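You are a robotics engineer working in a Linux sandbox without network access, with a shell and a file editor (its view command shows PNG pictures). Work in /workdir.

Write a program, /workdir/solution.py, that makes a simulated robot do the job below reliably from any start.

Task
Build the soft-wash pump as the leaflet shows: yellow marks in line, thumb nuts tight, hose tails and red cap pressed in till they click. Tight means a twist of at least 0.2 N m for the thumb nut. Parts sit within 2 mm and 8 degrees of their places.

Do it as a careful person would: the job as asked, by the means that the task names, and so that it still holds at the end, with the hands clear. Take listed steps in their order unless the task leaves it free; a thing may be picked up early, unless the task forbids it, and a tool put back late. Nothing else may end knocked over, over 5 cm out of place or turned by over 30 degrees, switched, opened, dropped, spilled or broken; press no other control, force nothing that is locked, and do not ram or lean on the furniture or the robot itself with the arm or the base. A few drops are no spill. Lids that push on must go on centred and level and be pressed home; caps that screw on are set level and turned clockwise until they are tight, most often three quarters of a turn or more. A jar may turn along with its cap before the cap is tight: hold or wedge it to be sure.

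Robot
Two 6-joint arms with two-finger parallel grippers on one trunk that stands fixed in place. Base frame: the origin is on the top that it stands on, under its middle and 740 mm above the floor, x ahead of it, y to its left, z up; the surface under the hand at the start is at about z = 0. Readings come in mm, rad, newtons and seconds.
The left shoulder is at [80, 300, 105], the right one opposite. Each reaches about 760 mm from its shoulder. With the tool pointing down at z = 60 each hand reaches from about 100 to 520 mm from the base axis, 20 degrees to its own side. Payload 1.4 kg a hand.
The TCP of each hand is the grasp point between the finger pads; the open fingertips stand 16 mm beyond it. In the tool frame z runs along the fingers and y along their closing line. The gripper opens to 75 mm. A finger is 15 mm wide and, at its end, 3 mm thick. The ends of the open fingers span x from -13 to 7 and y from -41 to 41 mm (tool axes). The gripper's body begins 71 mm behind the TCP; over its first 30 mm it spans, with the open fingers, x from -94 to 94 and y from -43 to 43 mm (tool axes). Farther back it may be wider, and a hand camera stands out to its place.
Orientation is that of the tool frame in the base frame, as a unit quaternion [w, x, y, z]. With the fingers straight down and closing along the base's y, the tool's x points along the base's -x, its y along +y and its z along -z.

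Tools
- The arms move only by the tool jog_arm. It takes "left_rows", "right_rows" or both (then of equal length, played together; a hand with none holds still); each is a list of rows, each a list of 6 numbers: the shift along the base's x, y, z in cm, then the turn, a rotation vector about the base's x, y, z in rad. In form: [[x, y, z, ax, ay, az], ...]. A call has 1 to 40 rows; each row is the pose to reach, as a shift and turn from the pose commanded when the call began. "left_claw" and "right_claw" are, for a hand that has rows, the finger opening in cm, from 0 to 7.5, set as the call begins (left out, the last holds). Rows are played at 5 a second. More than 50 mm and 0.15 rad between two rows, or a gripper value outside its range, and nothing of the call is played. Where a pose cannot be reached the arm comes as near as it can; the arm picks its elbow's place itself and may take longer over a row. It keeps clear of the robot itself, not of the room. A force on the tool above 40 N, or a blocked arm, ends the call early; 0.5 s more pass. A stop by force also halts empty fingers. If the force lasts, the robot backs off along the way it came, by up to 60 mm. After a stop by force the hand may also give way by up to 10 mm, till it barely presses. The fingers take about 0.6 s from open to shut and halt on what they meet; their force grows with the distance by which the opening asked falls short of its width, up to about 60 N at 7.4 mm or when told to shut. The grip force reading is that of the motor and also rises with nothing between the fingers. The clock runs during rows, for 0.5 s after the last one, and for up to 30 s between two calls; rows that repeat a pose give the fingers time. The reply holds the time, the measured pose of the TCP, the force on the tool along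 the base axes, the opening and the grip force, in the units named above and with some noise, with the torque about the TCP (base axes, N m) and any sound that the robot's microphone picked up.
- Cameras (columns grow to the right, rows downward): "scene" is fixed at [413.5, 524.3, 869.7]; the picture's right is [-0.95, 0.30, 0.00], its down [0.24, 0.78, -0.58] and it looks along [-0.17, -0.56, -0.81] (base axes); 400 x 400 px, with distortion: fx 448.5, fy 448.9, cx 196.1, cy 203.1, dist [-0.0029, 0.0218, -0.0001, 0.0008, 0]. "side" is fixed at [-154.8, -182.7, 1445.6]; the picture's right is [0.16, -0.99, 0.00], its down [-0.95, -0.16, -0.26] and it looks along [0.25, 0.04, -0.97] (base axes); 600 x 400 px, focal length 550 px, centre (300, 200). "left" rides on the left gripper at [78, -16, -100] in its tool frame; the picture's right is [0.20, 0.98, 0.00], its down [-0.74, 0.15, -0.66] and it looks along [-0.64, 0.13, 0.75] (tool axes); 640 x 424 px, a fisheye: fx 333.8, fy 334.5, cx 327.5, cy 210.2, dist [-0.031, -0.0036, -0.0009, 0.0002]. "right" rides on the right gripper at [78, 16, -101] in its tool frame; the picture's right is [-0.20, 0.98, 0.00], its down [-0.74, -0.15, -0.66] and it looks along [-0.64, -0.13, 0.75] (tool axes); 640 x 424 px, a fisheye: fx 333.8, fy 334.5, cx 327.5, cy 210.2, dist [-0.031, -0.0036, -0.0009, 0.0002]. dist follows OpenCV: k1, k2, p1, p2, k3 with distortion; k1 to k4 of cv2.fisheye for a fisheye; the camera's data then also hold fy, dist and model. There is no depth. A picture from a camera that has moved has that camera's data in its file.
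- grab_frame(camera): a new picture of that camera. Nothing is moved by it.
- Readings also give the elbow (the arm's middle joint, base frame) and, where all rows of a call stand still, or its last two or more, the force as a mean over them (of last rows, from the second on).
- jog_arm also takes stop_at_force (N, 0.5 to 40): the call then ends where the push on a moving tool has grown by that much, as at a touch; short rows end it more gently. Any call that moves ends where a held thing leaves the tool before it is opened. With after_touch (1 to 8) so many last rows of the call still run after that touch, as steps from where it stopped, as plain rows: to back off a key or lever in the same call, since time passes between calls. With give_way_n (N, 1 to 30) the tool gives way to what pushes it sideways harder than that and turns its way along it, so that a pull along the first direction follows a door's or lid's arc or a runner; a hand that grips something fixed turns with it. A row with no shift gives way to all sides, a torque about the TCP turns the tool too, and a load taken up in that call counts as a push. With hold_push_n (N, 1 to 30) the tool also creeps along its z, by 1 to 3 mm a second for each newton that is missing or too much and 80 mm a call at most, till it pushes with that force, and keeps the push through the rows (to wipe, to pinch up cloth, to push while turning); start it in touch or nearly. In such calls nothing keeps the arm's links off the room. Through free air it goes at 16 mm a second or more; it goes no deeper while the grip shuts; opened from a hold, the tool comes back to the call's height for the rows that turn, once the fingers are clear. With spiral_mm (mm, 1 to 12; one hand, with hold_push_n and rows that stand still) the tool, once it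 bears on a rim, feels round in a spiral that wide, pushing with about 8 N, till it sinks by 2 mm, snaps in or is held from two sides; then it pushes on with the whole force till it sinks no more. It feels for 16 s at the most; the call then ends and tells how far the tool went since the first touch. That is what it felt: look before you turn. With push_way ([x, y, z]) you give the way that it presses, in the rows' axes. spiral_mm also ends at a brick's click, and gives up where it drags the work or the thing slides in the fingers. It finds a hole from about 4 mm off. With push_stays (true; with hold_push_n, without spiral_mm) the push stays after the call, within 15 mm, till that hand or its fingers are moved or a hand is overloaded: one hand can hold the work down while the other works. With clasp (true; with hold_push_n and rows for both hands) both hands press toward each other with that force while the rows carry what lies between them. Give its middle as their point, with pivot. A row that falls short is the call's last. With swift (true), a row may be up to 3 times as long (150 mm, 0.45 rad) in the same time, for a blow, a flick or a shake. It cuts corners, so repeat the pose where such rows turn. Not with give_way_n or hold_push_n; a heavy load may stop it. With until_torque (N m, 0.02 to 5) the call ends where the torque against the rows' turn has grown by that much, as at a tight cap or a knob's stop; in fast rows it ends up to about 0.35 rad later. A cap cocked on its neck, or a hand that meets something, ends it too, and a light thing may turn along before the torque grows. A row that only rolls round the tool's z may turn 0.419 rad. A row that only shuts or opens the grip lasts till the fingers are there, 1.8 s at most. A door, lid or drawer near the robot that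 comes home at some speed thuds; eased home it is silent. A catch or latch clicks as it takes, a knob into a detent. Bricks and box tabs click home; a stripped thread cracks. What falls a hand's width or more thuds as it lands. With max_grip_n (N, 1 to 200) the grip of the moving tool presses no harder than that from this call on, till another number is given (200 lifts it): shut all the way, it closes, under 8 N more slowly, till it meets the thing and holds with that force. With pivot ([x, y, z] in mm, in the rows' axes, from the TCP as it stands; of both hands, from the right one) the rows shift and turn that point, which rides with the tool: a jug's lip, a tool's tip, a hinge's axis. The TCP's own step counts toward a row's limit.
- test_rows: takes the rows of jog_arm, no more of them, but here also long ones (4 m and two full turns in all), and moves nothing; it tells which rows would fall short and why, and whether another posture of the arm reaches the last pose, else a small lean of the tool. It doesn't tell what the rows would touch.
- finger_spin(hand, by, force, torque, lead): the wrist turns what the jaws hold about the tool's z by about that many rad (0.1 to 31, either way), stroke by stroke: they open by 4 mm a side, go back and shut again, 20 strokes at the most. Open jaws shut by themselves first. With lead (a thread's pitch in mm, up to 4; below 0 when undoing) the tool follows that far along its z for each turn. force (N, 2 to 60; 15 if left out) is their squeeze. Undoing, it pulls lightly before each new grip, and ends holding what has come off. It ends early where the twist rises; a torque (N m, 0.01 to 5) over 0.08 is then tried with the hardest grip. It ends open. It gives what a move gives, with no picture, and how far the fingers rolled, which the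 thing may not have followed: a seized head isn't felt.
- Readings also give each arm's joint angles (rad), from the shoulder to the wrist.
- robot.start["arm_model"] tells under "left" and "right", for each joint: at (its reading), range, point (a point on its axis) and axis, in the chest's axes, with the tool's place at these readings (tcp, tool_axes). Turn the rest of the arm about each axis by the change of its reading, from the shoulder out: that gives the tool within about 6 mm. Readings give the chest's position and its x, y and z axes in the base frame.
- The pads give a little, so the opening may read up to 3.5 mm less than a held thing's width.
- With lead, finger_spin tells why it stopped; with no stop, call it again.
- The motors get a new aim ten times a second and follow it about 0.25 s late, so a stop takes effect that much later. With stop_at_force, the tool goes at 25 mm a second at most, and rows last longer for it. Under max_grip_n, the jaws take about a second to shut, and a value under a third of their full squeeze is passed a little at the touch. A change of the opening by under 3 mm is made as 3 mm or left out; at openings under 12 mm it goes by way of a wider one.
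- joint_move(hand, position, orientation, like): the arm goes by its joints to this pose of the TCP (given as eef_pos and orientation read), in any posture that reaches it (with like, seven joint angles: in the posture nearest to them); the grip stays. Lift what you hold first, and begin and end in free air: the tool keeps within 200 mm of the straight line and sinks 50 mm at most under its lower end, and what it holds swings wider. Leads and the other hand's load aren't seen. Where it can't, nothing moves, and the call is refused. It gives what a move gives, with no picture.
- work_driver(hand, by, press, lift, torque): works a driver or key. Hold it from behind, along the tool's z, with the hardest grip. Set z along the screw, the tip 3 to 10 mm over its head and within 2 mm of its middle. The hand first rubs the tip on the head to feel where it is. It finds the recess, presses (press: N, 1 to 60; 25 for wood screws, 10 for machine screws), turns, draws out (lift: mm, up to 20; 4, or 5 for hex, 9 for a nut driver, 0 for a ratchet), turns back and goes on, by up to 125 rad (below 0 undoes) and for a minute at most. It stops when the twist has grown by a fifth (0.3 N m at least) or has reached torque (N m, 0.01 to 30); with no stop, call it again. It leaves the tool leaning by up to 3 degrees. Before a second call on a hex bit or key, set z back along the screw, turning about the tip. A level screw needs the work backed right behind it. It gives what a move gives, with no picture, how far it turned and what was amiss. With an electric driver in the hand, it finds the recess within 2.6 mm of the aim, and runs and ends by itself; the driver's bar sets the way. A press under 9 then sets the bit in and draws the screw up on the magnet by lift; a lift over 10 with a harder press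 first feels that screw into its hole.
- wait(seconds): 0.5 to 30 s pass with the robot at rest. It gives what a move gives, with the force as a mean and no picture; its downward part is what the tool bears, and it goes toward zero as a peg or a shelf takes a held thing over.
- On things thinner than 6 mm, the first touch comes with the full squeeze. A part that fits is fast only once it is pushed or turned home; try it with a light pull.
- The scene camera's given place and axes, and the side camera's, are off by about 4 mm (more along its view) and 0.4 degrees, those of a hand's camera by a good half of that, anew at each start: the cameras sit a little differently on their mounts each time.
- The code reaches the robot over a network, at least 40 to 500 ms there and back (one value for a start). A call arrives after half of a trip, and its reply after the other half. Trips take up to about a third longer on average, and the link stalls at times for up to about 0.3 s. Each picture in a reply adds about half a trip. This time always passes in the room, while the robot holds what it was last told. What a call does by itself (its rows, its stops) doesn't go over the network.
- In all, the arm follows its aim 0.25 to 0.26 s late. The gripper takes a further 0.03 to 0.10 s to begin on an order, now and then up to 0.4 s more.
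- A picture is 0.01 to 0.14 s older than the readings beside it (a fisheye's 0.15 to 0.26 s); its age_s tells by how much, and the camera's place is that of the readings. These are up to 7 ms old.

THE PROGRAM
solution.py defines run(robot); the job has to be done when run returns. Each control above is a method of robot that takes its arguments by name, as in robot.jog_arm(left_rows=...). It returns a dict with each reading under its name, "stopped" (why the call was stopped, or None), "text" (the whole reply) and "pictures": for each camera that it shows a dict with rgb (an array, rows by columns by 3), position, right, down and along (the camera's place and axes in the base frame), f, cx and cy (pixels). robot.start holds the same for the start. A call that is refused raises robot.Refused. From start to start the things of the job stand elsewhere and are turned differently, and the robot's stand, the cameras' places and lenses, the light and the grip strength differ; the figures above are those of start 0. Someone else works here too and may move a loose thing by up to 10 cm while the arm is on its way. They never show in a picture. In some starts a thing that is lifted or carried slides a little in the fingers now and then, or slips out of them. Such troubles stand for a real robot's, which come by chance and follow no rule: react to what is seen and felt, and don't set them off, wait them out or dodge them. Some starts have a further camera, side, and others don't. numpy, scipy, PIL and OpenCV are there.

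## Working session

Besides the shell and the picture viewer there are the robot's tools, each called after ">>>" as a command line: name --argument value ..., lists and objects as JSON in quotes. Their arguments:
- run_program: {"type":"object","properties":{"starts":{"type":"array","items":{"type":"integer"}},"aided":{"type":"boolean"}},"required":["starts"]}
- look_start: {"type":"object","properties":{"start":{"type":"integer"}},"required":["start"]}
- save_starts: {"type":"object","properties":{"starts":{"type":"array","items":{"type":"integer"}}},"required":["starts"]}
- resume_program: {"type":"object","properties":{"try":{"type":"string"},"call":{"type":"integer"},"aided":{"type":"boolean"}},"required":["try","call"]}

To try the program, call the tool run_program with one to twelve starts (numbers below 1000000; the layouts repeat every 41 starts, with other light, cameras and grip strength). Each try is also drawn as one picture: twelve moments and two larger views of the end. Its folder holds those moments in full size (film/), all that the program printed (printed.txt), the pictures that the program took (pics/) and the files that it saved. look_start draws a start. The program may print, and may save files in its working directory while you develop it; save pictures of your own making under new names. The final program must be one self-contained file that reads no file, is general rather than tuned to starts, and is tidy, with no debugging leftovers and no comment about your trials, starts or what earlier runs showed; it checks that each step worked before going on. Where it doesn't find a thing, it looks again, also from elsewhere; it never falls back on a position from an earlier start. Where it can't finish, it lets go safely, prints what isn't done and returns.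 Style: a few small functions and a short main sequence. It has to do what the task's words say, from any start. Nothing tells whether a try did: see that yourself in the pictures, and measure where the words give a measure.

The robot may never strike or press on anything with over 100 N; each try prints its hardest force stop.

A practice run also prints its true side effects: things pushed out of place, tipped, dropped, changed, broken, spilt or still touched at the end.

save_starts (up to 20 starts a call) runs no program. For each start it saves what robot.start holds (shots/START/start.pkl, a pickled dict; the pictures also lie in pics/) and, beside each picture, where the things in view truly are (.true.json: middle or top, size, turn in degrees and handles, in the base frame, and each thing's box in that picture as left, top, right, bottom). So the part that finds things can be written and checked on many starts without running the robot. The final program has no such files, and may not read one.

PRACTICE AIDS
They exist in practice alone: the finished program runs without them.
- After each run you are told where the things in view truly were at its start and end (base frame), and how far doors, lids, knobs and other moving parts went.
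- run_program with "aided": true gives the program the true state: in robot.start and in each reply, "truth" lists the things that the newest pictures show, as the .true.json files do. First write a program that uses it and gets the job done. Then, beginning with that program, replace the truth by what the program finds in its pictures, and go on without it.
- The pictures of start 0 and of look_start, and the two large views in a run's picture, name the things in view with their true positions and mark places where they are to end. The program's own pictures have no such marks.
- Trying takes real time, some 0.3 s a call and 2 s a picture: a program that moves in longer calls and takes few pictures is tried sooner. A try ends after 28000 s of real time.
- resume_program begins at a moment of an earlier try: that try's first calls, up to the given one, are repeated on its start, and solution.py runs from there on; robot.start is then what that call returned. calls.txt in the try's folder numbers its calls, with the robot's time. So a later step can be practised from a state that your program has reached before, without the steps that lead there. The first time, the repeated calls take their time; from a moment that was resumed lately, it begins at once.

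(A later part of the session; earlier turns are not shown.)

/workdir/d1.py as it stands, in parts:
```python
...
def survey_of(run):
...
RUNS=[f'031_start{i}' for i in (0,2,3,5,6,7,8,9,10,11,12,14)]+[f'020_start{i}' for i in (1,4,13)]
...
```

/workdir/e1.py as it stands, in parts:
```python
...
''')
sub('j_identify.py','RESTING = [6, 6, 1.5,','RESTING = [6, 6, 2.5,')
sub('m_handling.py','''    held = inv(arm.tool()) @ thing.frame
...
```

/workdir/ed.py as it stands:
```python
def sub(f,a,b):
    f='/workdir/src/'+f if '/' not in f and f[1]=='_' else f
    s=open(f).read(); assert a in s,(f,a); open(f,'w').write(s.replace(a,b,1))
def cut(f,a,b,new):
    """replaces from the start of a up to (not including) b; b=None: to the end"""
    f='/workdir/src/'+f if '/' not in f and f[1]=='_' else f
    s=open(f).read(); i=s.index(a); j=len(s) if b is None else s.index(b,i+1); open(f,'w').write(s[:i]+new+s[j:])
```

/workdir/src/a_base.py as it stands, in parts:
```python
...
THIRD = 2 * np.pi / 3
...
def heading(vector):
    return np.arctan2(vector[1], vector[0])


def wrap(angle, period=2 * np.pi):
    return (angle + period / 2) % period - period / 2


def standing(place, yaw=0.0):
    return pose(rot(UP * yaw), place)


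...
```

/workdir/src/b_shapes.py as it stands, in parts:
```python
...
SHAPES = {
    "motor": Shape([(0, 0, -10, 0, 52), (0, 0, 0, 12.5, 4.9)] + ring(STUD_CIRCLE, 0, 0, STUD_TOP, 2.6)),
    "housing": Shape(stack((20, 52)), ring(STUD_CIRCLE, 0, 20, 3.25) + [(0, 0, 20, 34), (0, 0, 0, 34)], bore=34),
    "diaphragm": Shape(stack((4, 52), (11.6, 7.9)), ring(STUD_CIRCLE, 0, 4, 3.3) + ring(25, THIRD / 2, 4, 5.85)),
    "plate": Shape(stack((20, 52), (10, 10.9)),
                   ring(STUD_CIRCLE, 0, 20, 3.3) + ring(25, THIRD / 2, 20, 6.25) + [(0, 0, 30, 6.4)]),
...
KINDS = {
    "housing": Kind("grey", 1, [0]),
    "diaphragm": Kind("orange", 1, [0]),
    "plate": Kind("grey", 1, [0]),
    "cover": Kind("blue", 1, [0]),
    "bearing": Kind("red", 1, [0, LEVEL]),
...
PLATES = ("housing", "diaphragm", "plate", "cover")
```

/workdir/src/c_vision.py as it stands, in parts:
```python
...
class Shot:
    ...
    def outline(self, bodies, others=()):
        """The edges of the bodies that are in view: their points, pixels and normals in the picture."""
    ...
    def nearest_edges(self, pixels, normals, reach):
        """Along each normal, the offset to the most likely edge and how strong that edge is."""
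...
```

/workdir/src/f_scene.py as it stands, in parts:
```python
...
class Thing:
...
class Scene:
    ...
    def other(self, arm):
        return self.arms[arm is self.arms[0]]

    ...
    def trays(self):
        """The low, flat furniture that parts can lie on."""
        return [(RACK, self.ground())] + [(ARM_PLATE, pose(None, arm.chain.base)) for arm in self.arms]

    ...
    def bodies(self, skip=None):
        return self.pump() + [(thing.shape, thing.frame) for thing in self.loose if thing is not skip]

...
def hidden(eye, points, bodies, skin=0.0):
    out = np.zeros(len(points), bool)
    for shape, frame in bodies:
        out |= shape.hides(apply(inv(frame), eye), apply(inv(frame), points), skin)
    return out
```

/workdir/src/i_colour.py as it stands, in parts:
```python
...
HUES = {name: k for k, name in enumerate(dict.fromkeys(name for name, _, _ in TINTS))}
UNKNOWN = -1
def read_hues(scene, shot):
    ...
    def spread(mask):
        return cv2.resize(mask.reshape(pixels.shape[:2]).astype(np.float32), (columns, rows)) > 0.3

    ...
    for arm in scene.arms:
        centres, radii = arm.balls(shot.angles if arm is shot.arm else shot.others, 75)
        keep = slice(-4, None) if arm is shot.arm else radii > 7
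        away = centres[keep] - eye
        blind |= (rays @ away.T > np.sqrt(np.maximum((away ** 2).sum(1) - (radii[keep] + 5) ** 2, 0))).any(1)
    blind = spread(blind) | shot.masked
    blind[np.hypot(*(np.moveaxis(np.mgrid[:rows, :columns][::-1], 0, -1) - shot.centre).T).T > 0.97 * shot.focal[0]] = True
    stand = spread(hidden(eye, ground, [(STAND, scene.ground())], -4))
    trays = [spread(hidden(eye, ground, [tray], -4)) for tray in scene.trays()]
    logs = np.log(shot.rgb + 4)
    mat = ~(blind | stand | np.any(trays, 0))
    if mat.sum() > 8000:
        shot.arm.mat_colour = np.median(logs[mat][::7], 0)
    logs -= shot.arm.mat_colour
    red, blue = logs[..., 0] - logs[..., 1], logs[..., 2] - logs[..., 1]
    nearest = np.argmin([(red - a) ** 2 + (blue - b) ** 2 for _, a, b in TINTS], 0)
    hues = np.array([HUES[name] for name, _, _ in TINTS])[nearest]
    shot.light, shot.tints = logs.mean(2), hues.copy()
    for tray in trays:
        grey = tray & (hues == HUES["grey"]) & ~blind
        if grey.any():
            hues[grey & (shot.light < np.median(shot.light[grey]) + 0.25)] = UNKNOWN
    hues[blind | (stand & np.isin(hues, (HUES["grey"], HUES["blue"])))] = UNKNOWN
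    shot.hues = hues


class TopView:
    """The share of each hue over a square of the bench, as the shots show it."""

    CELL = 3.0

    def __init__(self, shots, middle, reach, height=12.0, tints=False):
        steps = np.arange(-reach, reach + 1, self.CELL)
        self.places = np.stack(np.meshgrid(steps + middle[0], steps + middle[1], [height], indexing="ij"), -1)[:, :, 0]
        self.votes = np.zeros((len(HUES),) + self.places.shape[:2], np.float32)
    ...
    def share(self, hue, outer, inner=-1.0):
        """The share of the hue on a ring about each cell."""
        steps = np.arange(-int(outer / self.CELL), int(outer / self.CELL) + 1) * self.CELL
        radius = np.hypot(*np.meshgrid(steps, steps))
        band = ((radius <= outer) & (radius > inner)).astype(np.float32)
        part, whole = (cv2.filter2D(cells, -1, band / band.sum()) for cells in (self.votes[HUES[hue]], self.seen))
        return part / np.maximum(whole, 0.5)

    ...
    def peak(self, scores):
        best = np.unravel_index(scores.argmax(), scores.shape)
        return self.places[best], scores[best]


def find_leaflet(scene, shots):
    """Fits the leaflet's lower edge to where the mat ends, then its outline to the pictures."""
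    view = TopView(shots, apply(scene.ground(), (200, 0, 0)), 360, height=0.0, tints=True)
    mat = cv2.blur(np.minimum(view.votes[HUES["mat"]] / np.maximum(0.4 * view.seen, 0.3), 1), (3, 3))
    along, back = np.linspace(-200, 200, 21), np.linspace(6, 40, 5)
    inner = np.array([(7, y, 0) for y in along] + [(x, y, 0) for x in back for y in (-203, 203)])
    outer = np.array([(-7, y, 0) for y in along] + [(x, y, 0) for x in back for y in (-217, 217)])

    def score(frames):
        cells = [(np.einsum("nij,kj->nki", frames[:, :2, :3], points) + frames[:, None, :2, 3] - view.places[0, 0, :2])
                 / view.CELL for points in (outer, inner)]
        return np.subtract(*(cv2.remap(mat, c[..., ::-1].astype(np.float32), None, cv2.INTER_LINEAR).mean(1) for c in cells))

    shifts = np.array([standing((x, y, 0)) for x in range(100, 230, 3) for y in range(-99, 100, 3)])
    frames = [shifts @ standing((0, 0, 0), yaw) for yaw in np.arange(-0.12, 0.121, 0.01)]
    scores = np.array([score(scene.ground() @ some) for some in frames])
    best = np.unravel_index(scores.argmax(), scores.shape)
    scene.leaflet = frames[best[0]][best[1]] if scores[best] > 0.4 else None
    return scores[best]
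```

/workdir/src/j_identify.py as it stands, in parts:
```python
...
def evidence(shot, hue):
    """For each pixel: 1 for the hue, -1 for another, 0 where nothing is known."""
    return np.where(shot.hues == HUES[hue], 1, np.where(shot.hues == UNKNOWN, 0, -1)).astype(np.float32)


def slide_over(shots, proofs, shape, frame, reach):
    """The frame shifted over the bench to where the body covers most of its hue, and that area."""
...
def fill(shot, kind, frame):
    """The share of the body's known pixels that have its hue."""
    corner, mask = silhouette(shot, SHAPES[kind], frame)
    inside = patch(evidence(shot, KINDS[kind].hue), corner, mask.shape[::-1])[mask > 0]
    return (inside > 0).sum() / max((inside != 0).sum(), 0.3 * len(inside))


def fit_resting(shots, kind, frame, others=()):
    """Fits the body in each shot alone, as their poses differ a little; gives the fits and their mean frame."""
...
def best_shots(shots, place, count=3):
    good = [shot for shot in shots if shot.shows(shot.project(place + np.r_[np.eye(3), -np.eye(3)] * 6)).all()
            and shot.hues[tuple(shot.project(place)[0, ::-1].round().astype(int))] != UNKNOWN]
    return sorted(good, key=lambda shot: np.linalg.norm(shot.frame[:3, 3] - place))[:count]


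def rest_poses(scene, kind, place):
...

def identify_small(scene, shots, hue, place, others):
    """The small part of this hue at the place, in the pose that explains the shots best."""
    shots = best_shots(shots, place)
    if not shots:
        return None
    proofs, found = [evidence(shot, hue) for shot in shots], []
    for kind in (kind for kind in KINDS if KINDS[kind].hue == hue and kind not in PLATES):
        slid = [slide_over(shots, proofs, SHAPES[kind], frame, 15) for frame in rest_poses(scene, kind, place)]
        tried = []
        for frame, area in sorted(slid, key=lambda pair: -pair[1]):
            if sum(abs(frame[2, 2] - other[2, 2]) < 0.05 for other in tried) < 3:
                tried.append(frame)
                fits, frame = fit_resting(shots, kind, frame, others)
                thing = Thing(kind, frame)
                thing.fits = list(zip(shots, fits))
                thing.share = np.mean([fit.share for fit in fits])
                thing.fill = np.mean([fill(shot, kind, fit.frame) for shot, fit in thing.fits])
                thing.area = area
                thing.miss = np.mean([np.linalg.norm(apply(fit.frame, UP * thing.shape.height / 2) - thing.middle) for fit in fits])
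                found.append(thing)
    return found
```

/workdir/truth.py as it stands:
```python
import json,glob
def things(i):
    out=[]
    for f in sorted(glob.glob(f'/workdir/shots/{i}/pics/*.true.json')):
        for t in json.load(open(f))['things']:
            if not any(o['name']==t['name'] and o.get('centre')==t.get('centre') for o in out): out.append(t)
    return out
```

View /workdir/v/a.png

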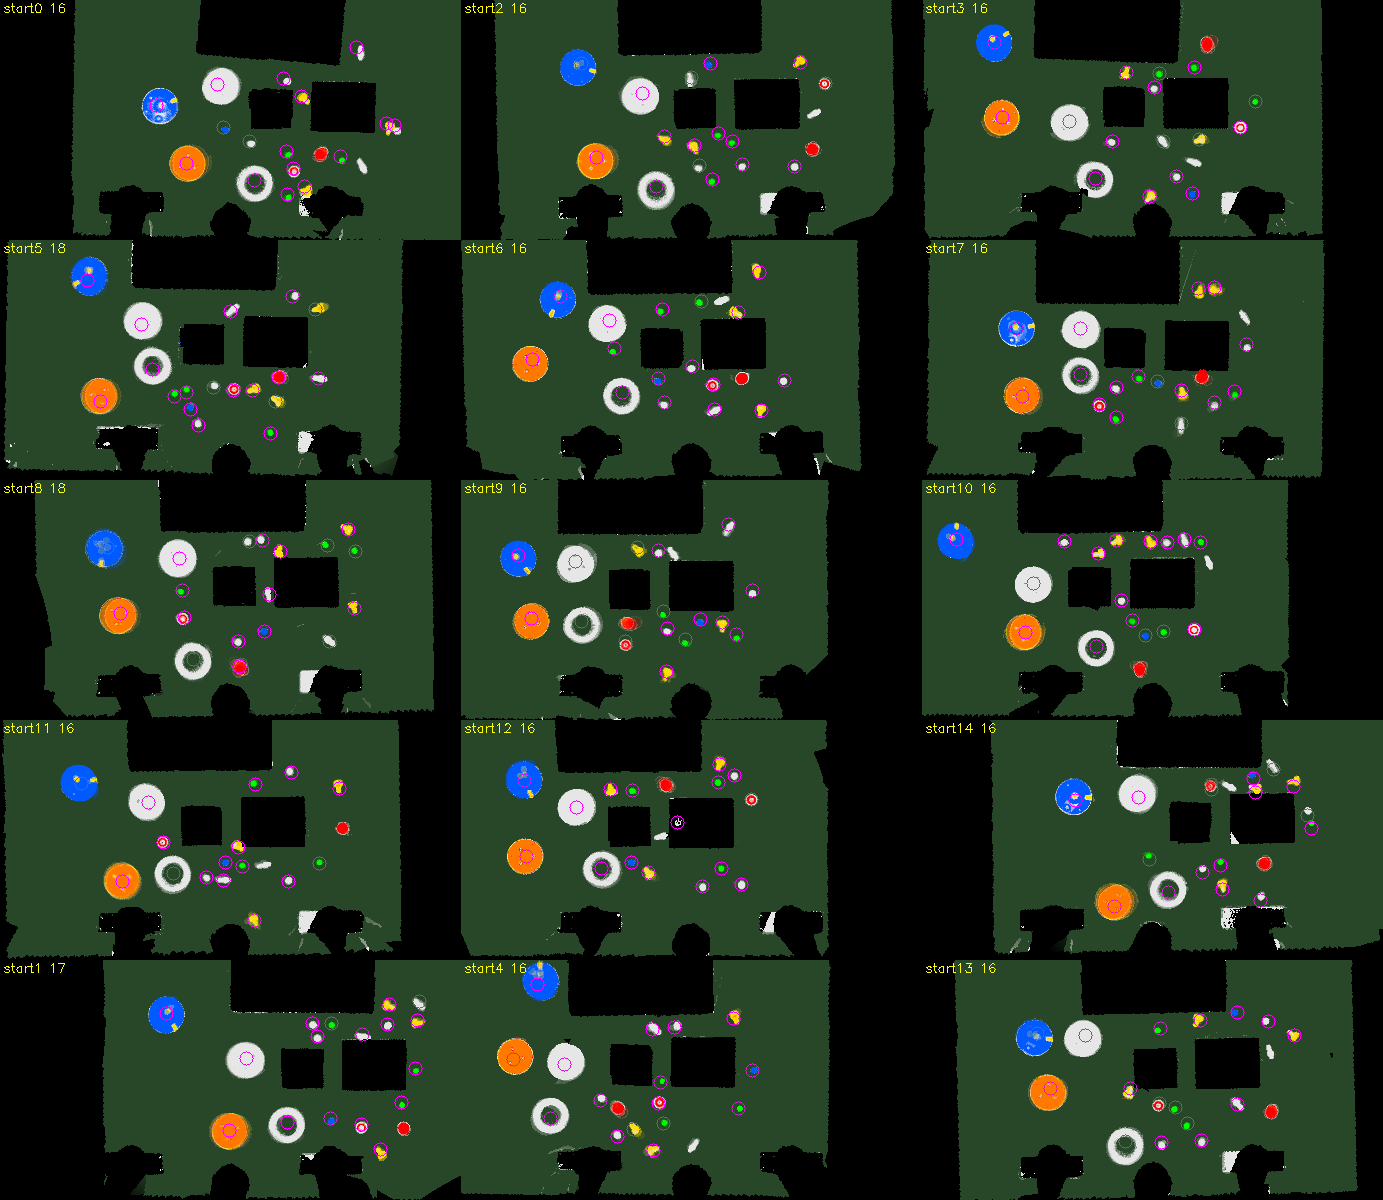

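```bash
cd /workdir && python3 - <<'E'
from ed import *
cut('i_colour.py','''    shot.light, shot.tints =''','''class TopView''','''    shot.tints = hues.copy()
    light = logs.mean(2)
    around = cv2.morphologyEx(cv2.morphologyEx(light, cv2.MORPH_CLOSE, np.ones((13, 13))), cv2.MORPH_OPEN, np.ones((39, 39)))
    dull = (hues == HUES["grey"]) & (light < around + 0.25)
    hues[blind | (trays & dull) | (stand & (dull | (hues == HUES["blue"])))] = UNKNOWN
    shot.hues = hues


''')
sub('i_colour.py','''    trays = [spread(hidden(eye, ground, [tray], -4)) for tray in scene.trays()]
''','''    trays = spread(hidden(eye, ground, scene.trays(), -4))
''')
sub('i_colour.py','mat = ~(blind | stand | np.any(trays, 0))','mat = ~(blind | stand | trays)')
sub('i_colour.py','"""Fits the leaflet\'s lower edge to where the mat ends, then its outline to the pictures."""','"""Fits the leaflet\'s lower edge and corners to where the mat ends."""')
cut('j_identify.py','def identify_small',None,'''def judged(shots, kind, frame, others):
    """The part fitted near the frame, and how well it explains the edges and hues of the shots."""
    fits, frame = fit_resting(shots, kind, frame, others)
    thing = Thing(kind, frame)
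    thing.edges = np.mean([fit.share for fit in fits])
    thing.fill = np.mean([fill(shot, kind, fit.frame) for shot, fit in zip(shots, fits)])
    thing.fits = fits
    return thing


def small_guesses(scene, shots, hue, place, others):
    """The small parts of this hue, in all their resting poses, that could be at the place."""
    proofs, found = [evidence(shot, hue) for shot in shots], []
    for kind in (kind for kind in KINDS if KINDS[kind].hue == hue and kind not in PLATES):
        slid = [slide_over(shots, proofs, SHAPES[kind], frame, 15) for frame in rest_poses(scene, kind, place)]
        tried = []
        for frame, area in sorted(slid, key=lambda pair: -pair[1]):
            if sum(abs(frame[2, 2] - other[2, 2]) < 0.05 and abs(frame[2, 3] - other[2, 3]) < 2 for other in tried) < 3:
                tried.append(frame)
                found.append(judged(shots, kind, frame, others))
                found[-1].area = area
    return found


def turn_plate(scene, shots, kind, place, others):
    """The plate at the place, turned so that its holes and bosses lie on those of the shots."""
    shape = SHAPES[kind]
    frame = standing(np.r_[place[:2], 0])
    frame = slide_over(shots, [evidence(shot, KINDS[kind].hue) for shot in shots], shape, frame, 15)[0]
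    yaws = np.arange(0, 2 * np.pi if kind == "cover" else THIRD, np.pi / 45)
    scores = np.zeros(len(yaws))
    for shot, fit in zip(shots, fit_resting(shots, kind, frame, others)[0]):
        for k, yaw in enumerate(yaws):
            _, pixels, normals = shot.outline([(shape, standing(fit.frame[:3, 3], yaw))], others)
            if len(pixels):
                offsets, strengths = shot.nearest_edges(pixels, normals, 2)
                scores[k] += np.mean(strengths / (strengths + 4) * np.exp(-offsets ** 2 / 2))
    thing = judged(shots, kind, frame @ standing((0, 0, 0), yaws[scores.argmax()]), others)
    thing.scores = scores
    return thing


def plate_place(shots, kind, middle, reach):
    """Where the top view looks most like this plate, and how much."""
    view, hue = TopView(shots, middle, reach, SHAPES[kind].solids[0, 3]), KINDS[kind].hue
    inside = view.share("mat", 15) if kind == "housing" else view.share(hue, 34)
    return view.peak(view.share(hue, 50, 37) * inside.clip(None, 0.7) / 0.7)
''')
E
cat > d2.py <<'E'
from d1 import *
import pickle
NAME={'cam bearing':'bearing','diaphragm piston':'piston','inlet valve':'inlet','outlet valve':'outlet','thumb nut':'nut','hose tail':'tail','drive housing':'housing','diaphragm plate':'diaphragm','valve plate':'plate','pump cover':'cover','pressure cap':'cap'}
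if __name__=='__main__':
  for r in RUNS[int(sys.argv[1]):int(sys.argv[2])]:
    sc,shots,T=survey_of(r); sc.loose=[]; out=r[4:]
    for kind in PLATES:
        t0=time.time(); place,score=plate_place(shots,kind,(300,0),690); t=[t for t in T if NAME.get(t['name'])==kind][0]
        sh=best_shots(shots,place); th=turn_plate(sc,sh,kind,place,sc.bodies()); s=th.scores; k=s.argmax(); far=np.abs(wrap(np.arange(len(s))-k,len(s)))>3
        out+=' | %s %.2f n%d d%s y%.0f e%.2f f%.2f m%.1f'%(kind[:3],score,len(sh),(th.middle-t['centre'])[:2].round().astype(int),np.degrees(wrap(heading(th.frame[:3,0])-np.radians(t['yaw']+90),2*np.pi if kind=='cover' else THIRD)),th.edges,th.fill,(s[k]-np.median(s))/(s[far].max()-np.median(s)))
    print(out)
E
time python3 d2.py 0 15
```

```text
start0 | hou 0.99 n3 d[-8 -2] y-1 e0.93 f0.60 m16.4 | dia 1.00 n3 d[-4 -4] y-1 e0.88 f0.97 m8.5 | pla 1.00 n3 d[ -5 -10] y-2 e0.91 f0.98 m7.1 | cov 0.80 n3 d[-2 -9] y-1 e0.76 f0.69 m1.3
start2 | hou 1.00 n3 d[-10   1] y1 e0.98 f0.67 m39.5 | dia 0.99 n3 d[-13   4] y1 e0.91 f0.92 m6.2 | pla 1.00 n3 d[-10   6] y1 e0.95 f1.00 m8.7 | cov 0.95 n3 d[-13   9] y1 e0.83 f0.92 m1.8
start3 | hou 1.00 n3 d[-2  0] y-0 e0.97 f0.64 m23.6 | dia 0.99 n2 d[-3  2] y-1 e0.92 f0.92 m7.0 | pla 1.00 n2 d[-3  1] y0 e0.94 f1.00 m8.1 | cov 0.96 n3 d[-3  2] y-1 e0.85 f0.94 m1.5
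start5 | hou 0.99 n3 d[10 -2] y-1 e0.95 f0.68 m16.5 | dia 0.97 n3 d[12  3] y-1 e0.91 f0.96 m7.7 | pla 1.00 n3 d[11 -3] y-1 e0.94 f1.00 m5.6 | cov 0.95 n3 d[14 -5] y-2 e0.89 f0.93 m1.5
start6 | hou 1.00 n3 d[-9  2] y1 e0.92 f0.66 m16.7 | dia 0.99 n3 d[-14   6] y1 e0.88 f0.95 m7.6 | pla 1.00 n3 d[-9  7] y1 e0.92 f0.99 m7.0 | cov 0.95 n3 d[-12   9] y1 e0.80 f0.92 m1.6
start7 | hou 1.00 n3 d[-4 -1] y-1 e0.94 f0.63 m22.8 | dia 1.00 n3 d[-1  2] y-0 e0.89 f0.96 m9.4 | pla 1.00 n3 d[-3 -2] y-1 e0.93 f1.00 m7.5 | cov 0.92 n3 d[-1 -2] y-1 e0.76 f0.83 m1.6
start8 | hou 1.00 n3 d[-4  0] y1 e0.88 f0.66 m29.2 | dia 0.97 n3 d[-6  6] y1 e0.90 f0.96 m7.0 | pla 1.00 n3 d[-2  8] y1 e0.90 f1.00 m4.7 | cov 0.91 n3 d[-5  9] y1 e0.74 f0.92 m1.4
start9 | hou 1.00 n3 d[-9  0] y0 e0.97 f0.60 m11.8 | dia 0.99 n3 d[-9  0] y0 e0.88 f0.96 m10.5 | pla 1.00 n3 d[-8 -1] y0 e0.91 f0.99 m9.8 | cov 0.94 n3 d[-9  0] y0 e0.81 f0.92 m1.5
start10 | hou 1.00 n3 d[-4  1] y-0 e0.96 f0.57 m8.4 | dia 0.98 n3 d[-3  3] y-0 e0.86 f0.94 m5.7 | pla 1.00 n2 d[-3  2] y-1 e0.89 f0.99 m8.0 | cov 0.94 n3 d[-3  1] y-0 e0.84 f0.93 m1.7
start11 | hou 1.00 n3 d[0 2] y1 e0.96 f0.63 m39.4 | dia 0.97 n3 d[1 3] y1 e0.91 f0.92 m5.5 | pla 1.00 n3 d[-1  4] y1 e0.95 f0.99 m7.2 | cov 0.94 n3 d[0 7] y1 e0.83 f0.93 m1.5
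start12 | hou 0.99 n3 d[-2  0] y0 e0.96 f0.67 m44.8 | dia 0.99 n3 d[0 3] y1 e0.91 f0.95 m6.9 | pla 1.00 n2 d[-1  0] y0 e0.93 f1.00 m9.1 | cov 0.97 n3 d[-1  2] y0 e0.83 f0.93 m1.4
start14 | hou 0.98 n3 d[10  1] y0 e0.96 f0.63 m7.7 | dia 0.99 n3 d[10  1] y1 e0.91 f0.96 m9.5 | pla 1.00 n3 d[11  5] y0 e0.95 f0.99 m6.5 | cov 0.93 n2 d[10  8] y1 e0.81 f0.82 m1.6
start1 | hou 1.00 n3 d[-6  0] y-0 e0.91 f0.65 m26.7 | dia 1.00 n3 d[-5  0] y-0 e0.89 f0.95 m6.9 | pla 1.00 n3 d[-6  0] y-0 e0.91 f0.99 m8.3 | cov 0.95 n3 d[-5  1] y-0 e0.84 f0.92 m1.5
start4 | hou 0.98 n3 d[8 0] y-2 e0.89 f0.70 m26.0 | dia 0.99 n2 d[10 -4] y-1 e0.90 f0.96 m8.2 | pla 1.00 n3 d[ 7 -3] y-1 e0.86 f1.00 m3.5 | cov 0.92 n3 d[  9 -10] y-1 e0.79 f0.92 m1.3
start13 | hou 1.00 n3 d[-11   1] y1 e0.98 f0.63 m26.8 | dia 0.98 n3 d[-14   6] y1 e0.91 f0.96 m4.4 | pla 1.00 n3 d[-12   9] y1 e0.94 f0.99 m7.3 | cov 0.94 n3 d[-14  10] y1 e0.84 f0.90 m1.5
real	1m9.774s
user	1m50.371s
sys	0m0.861s
```

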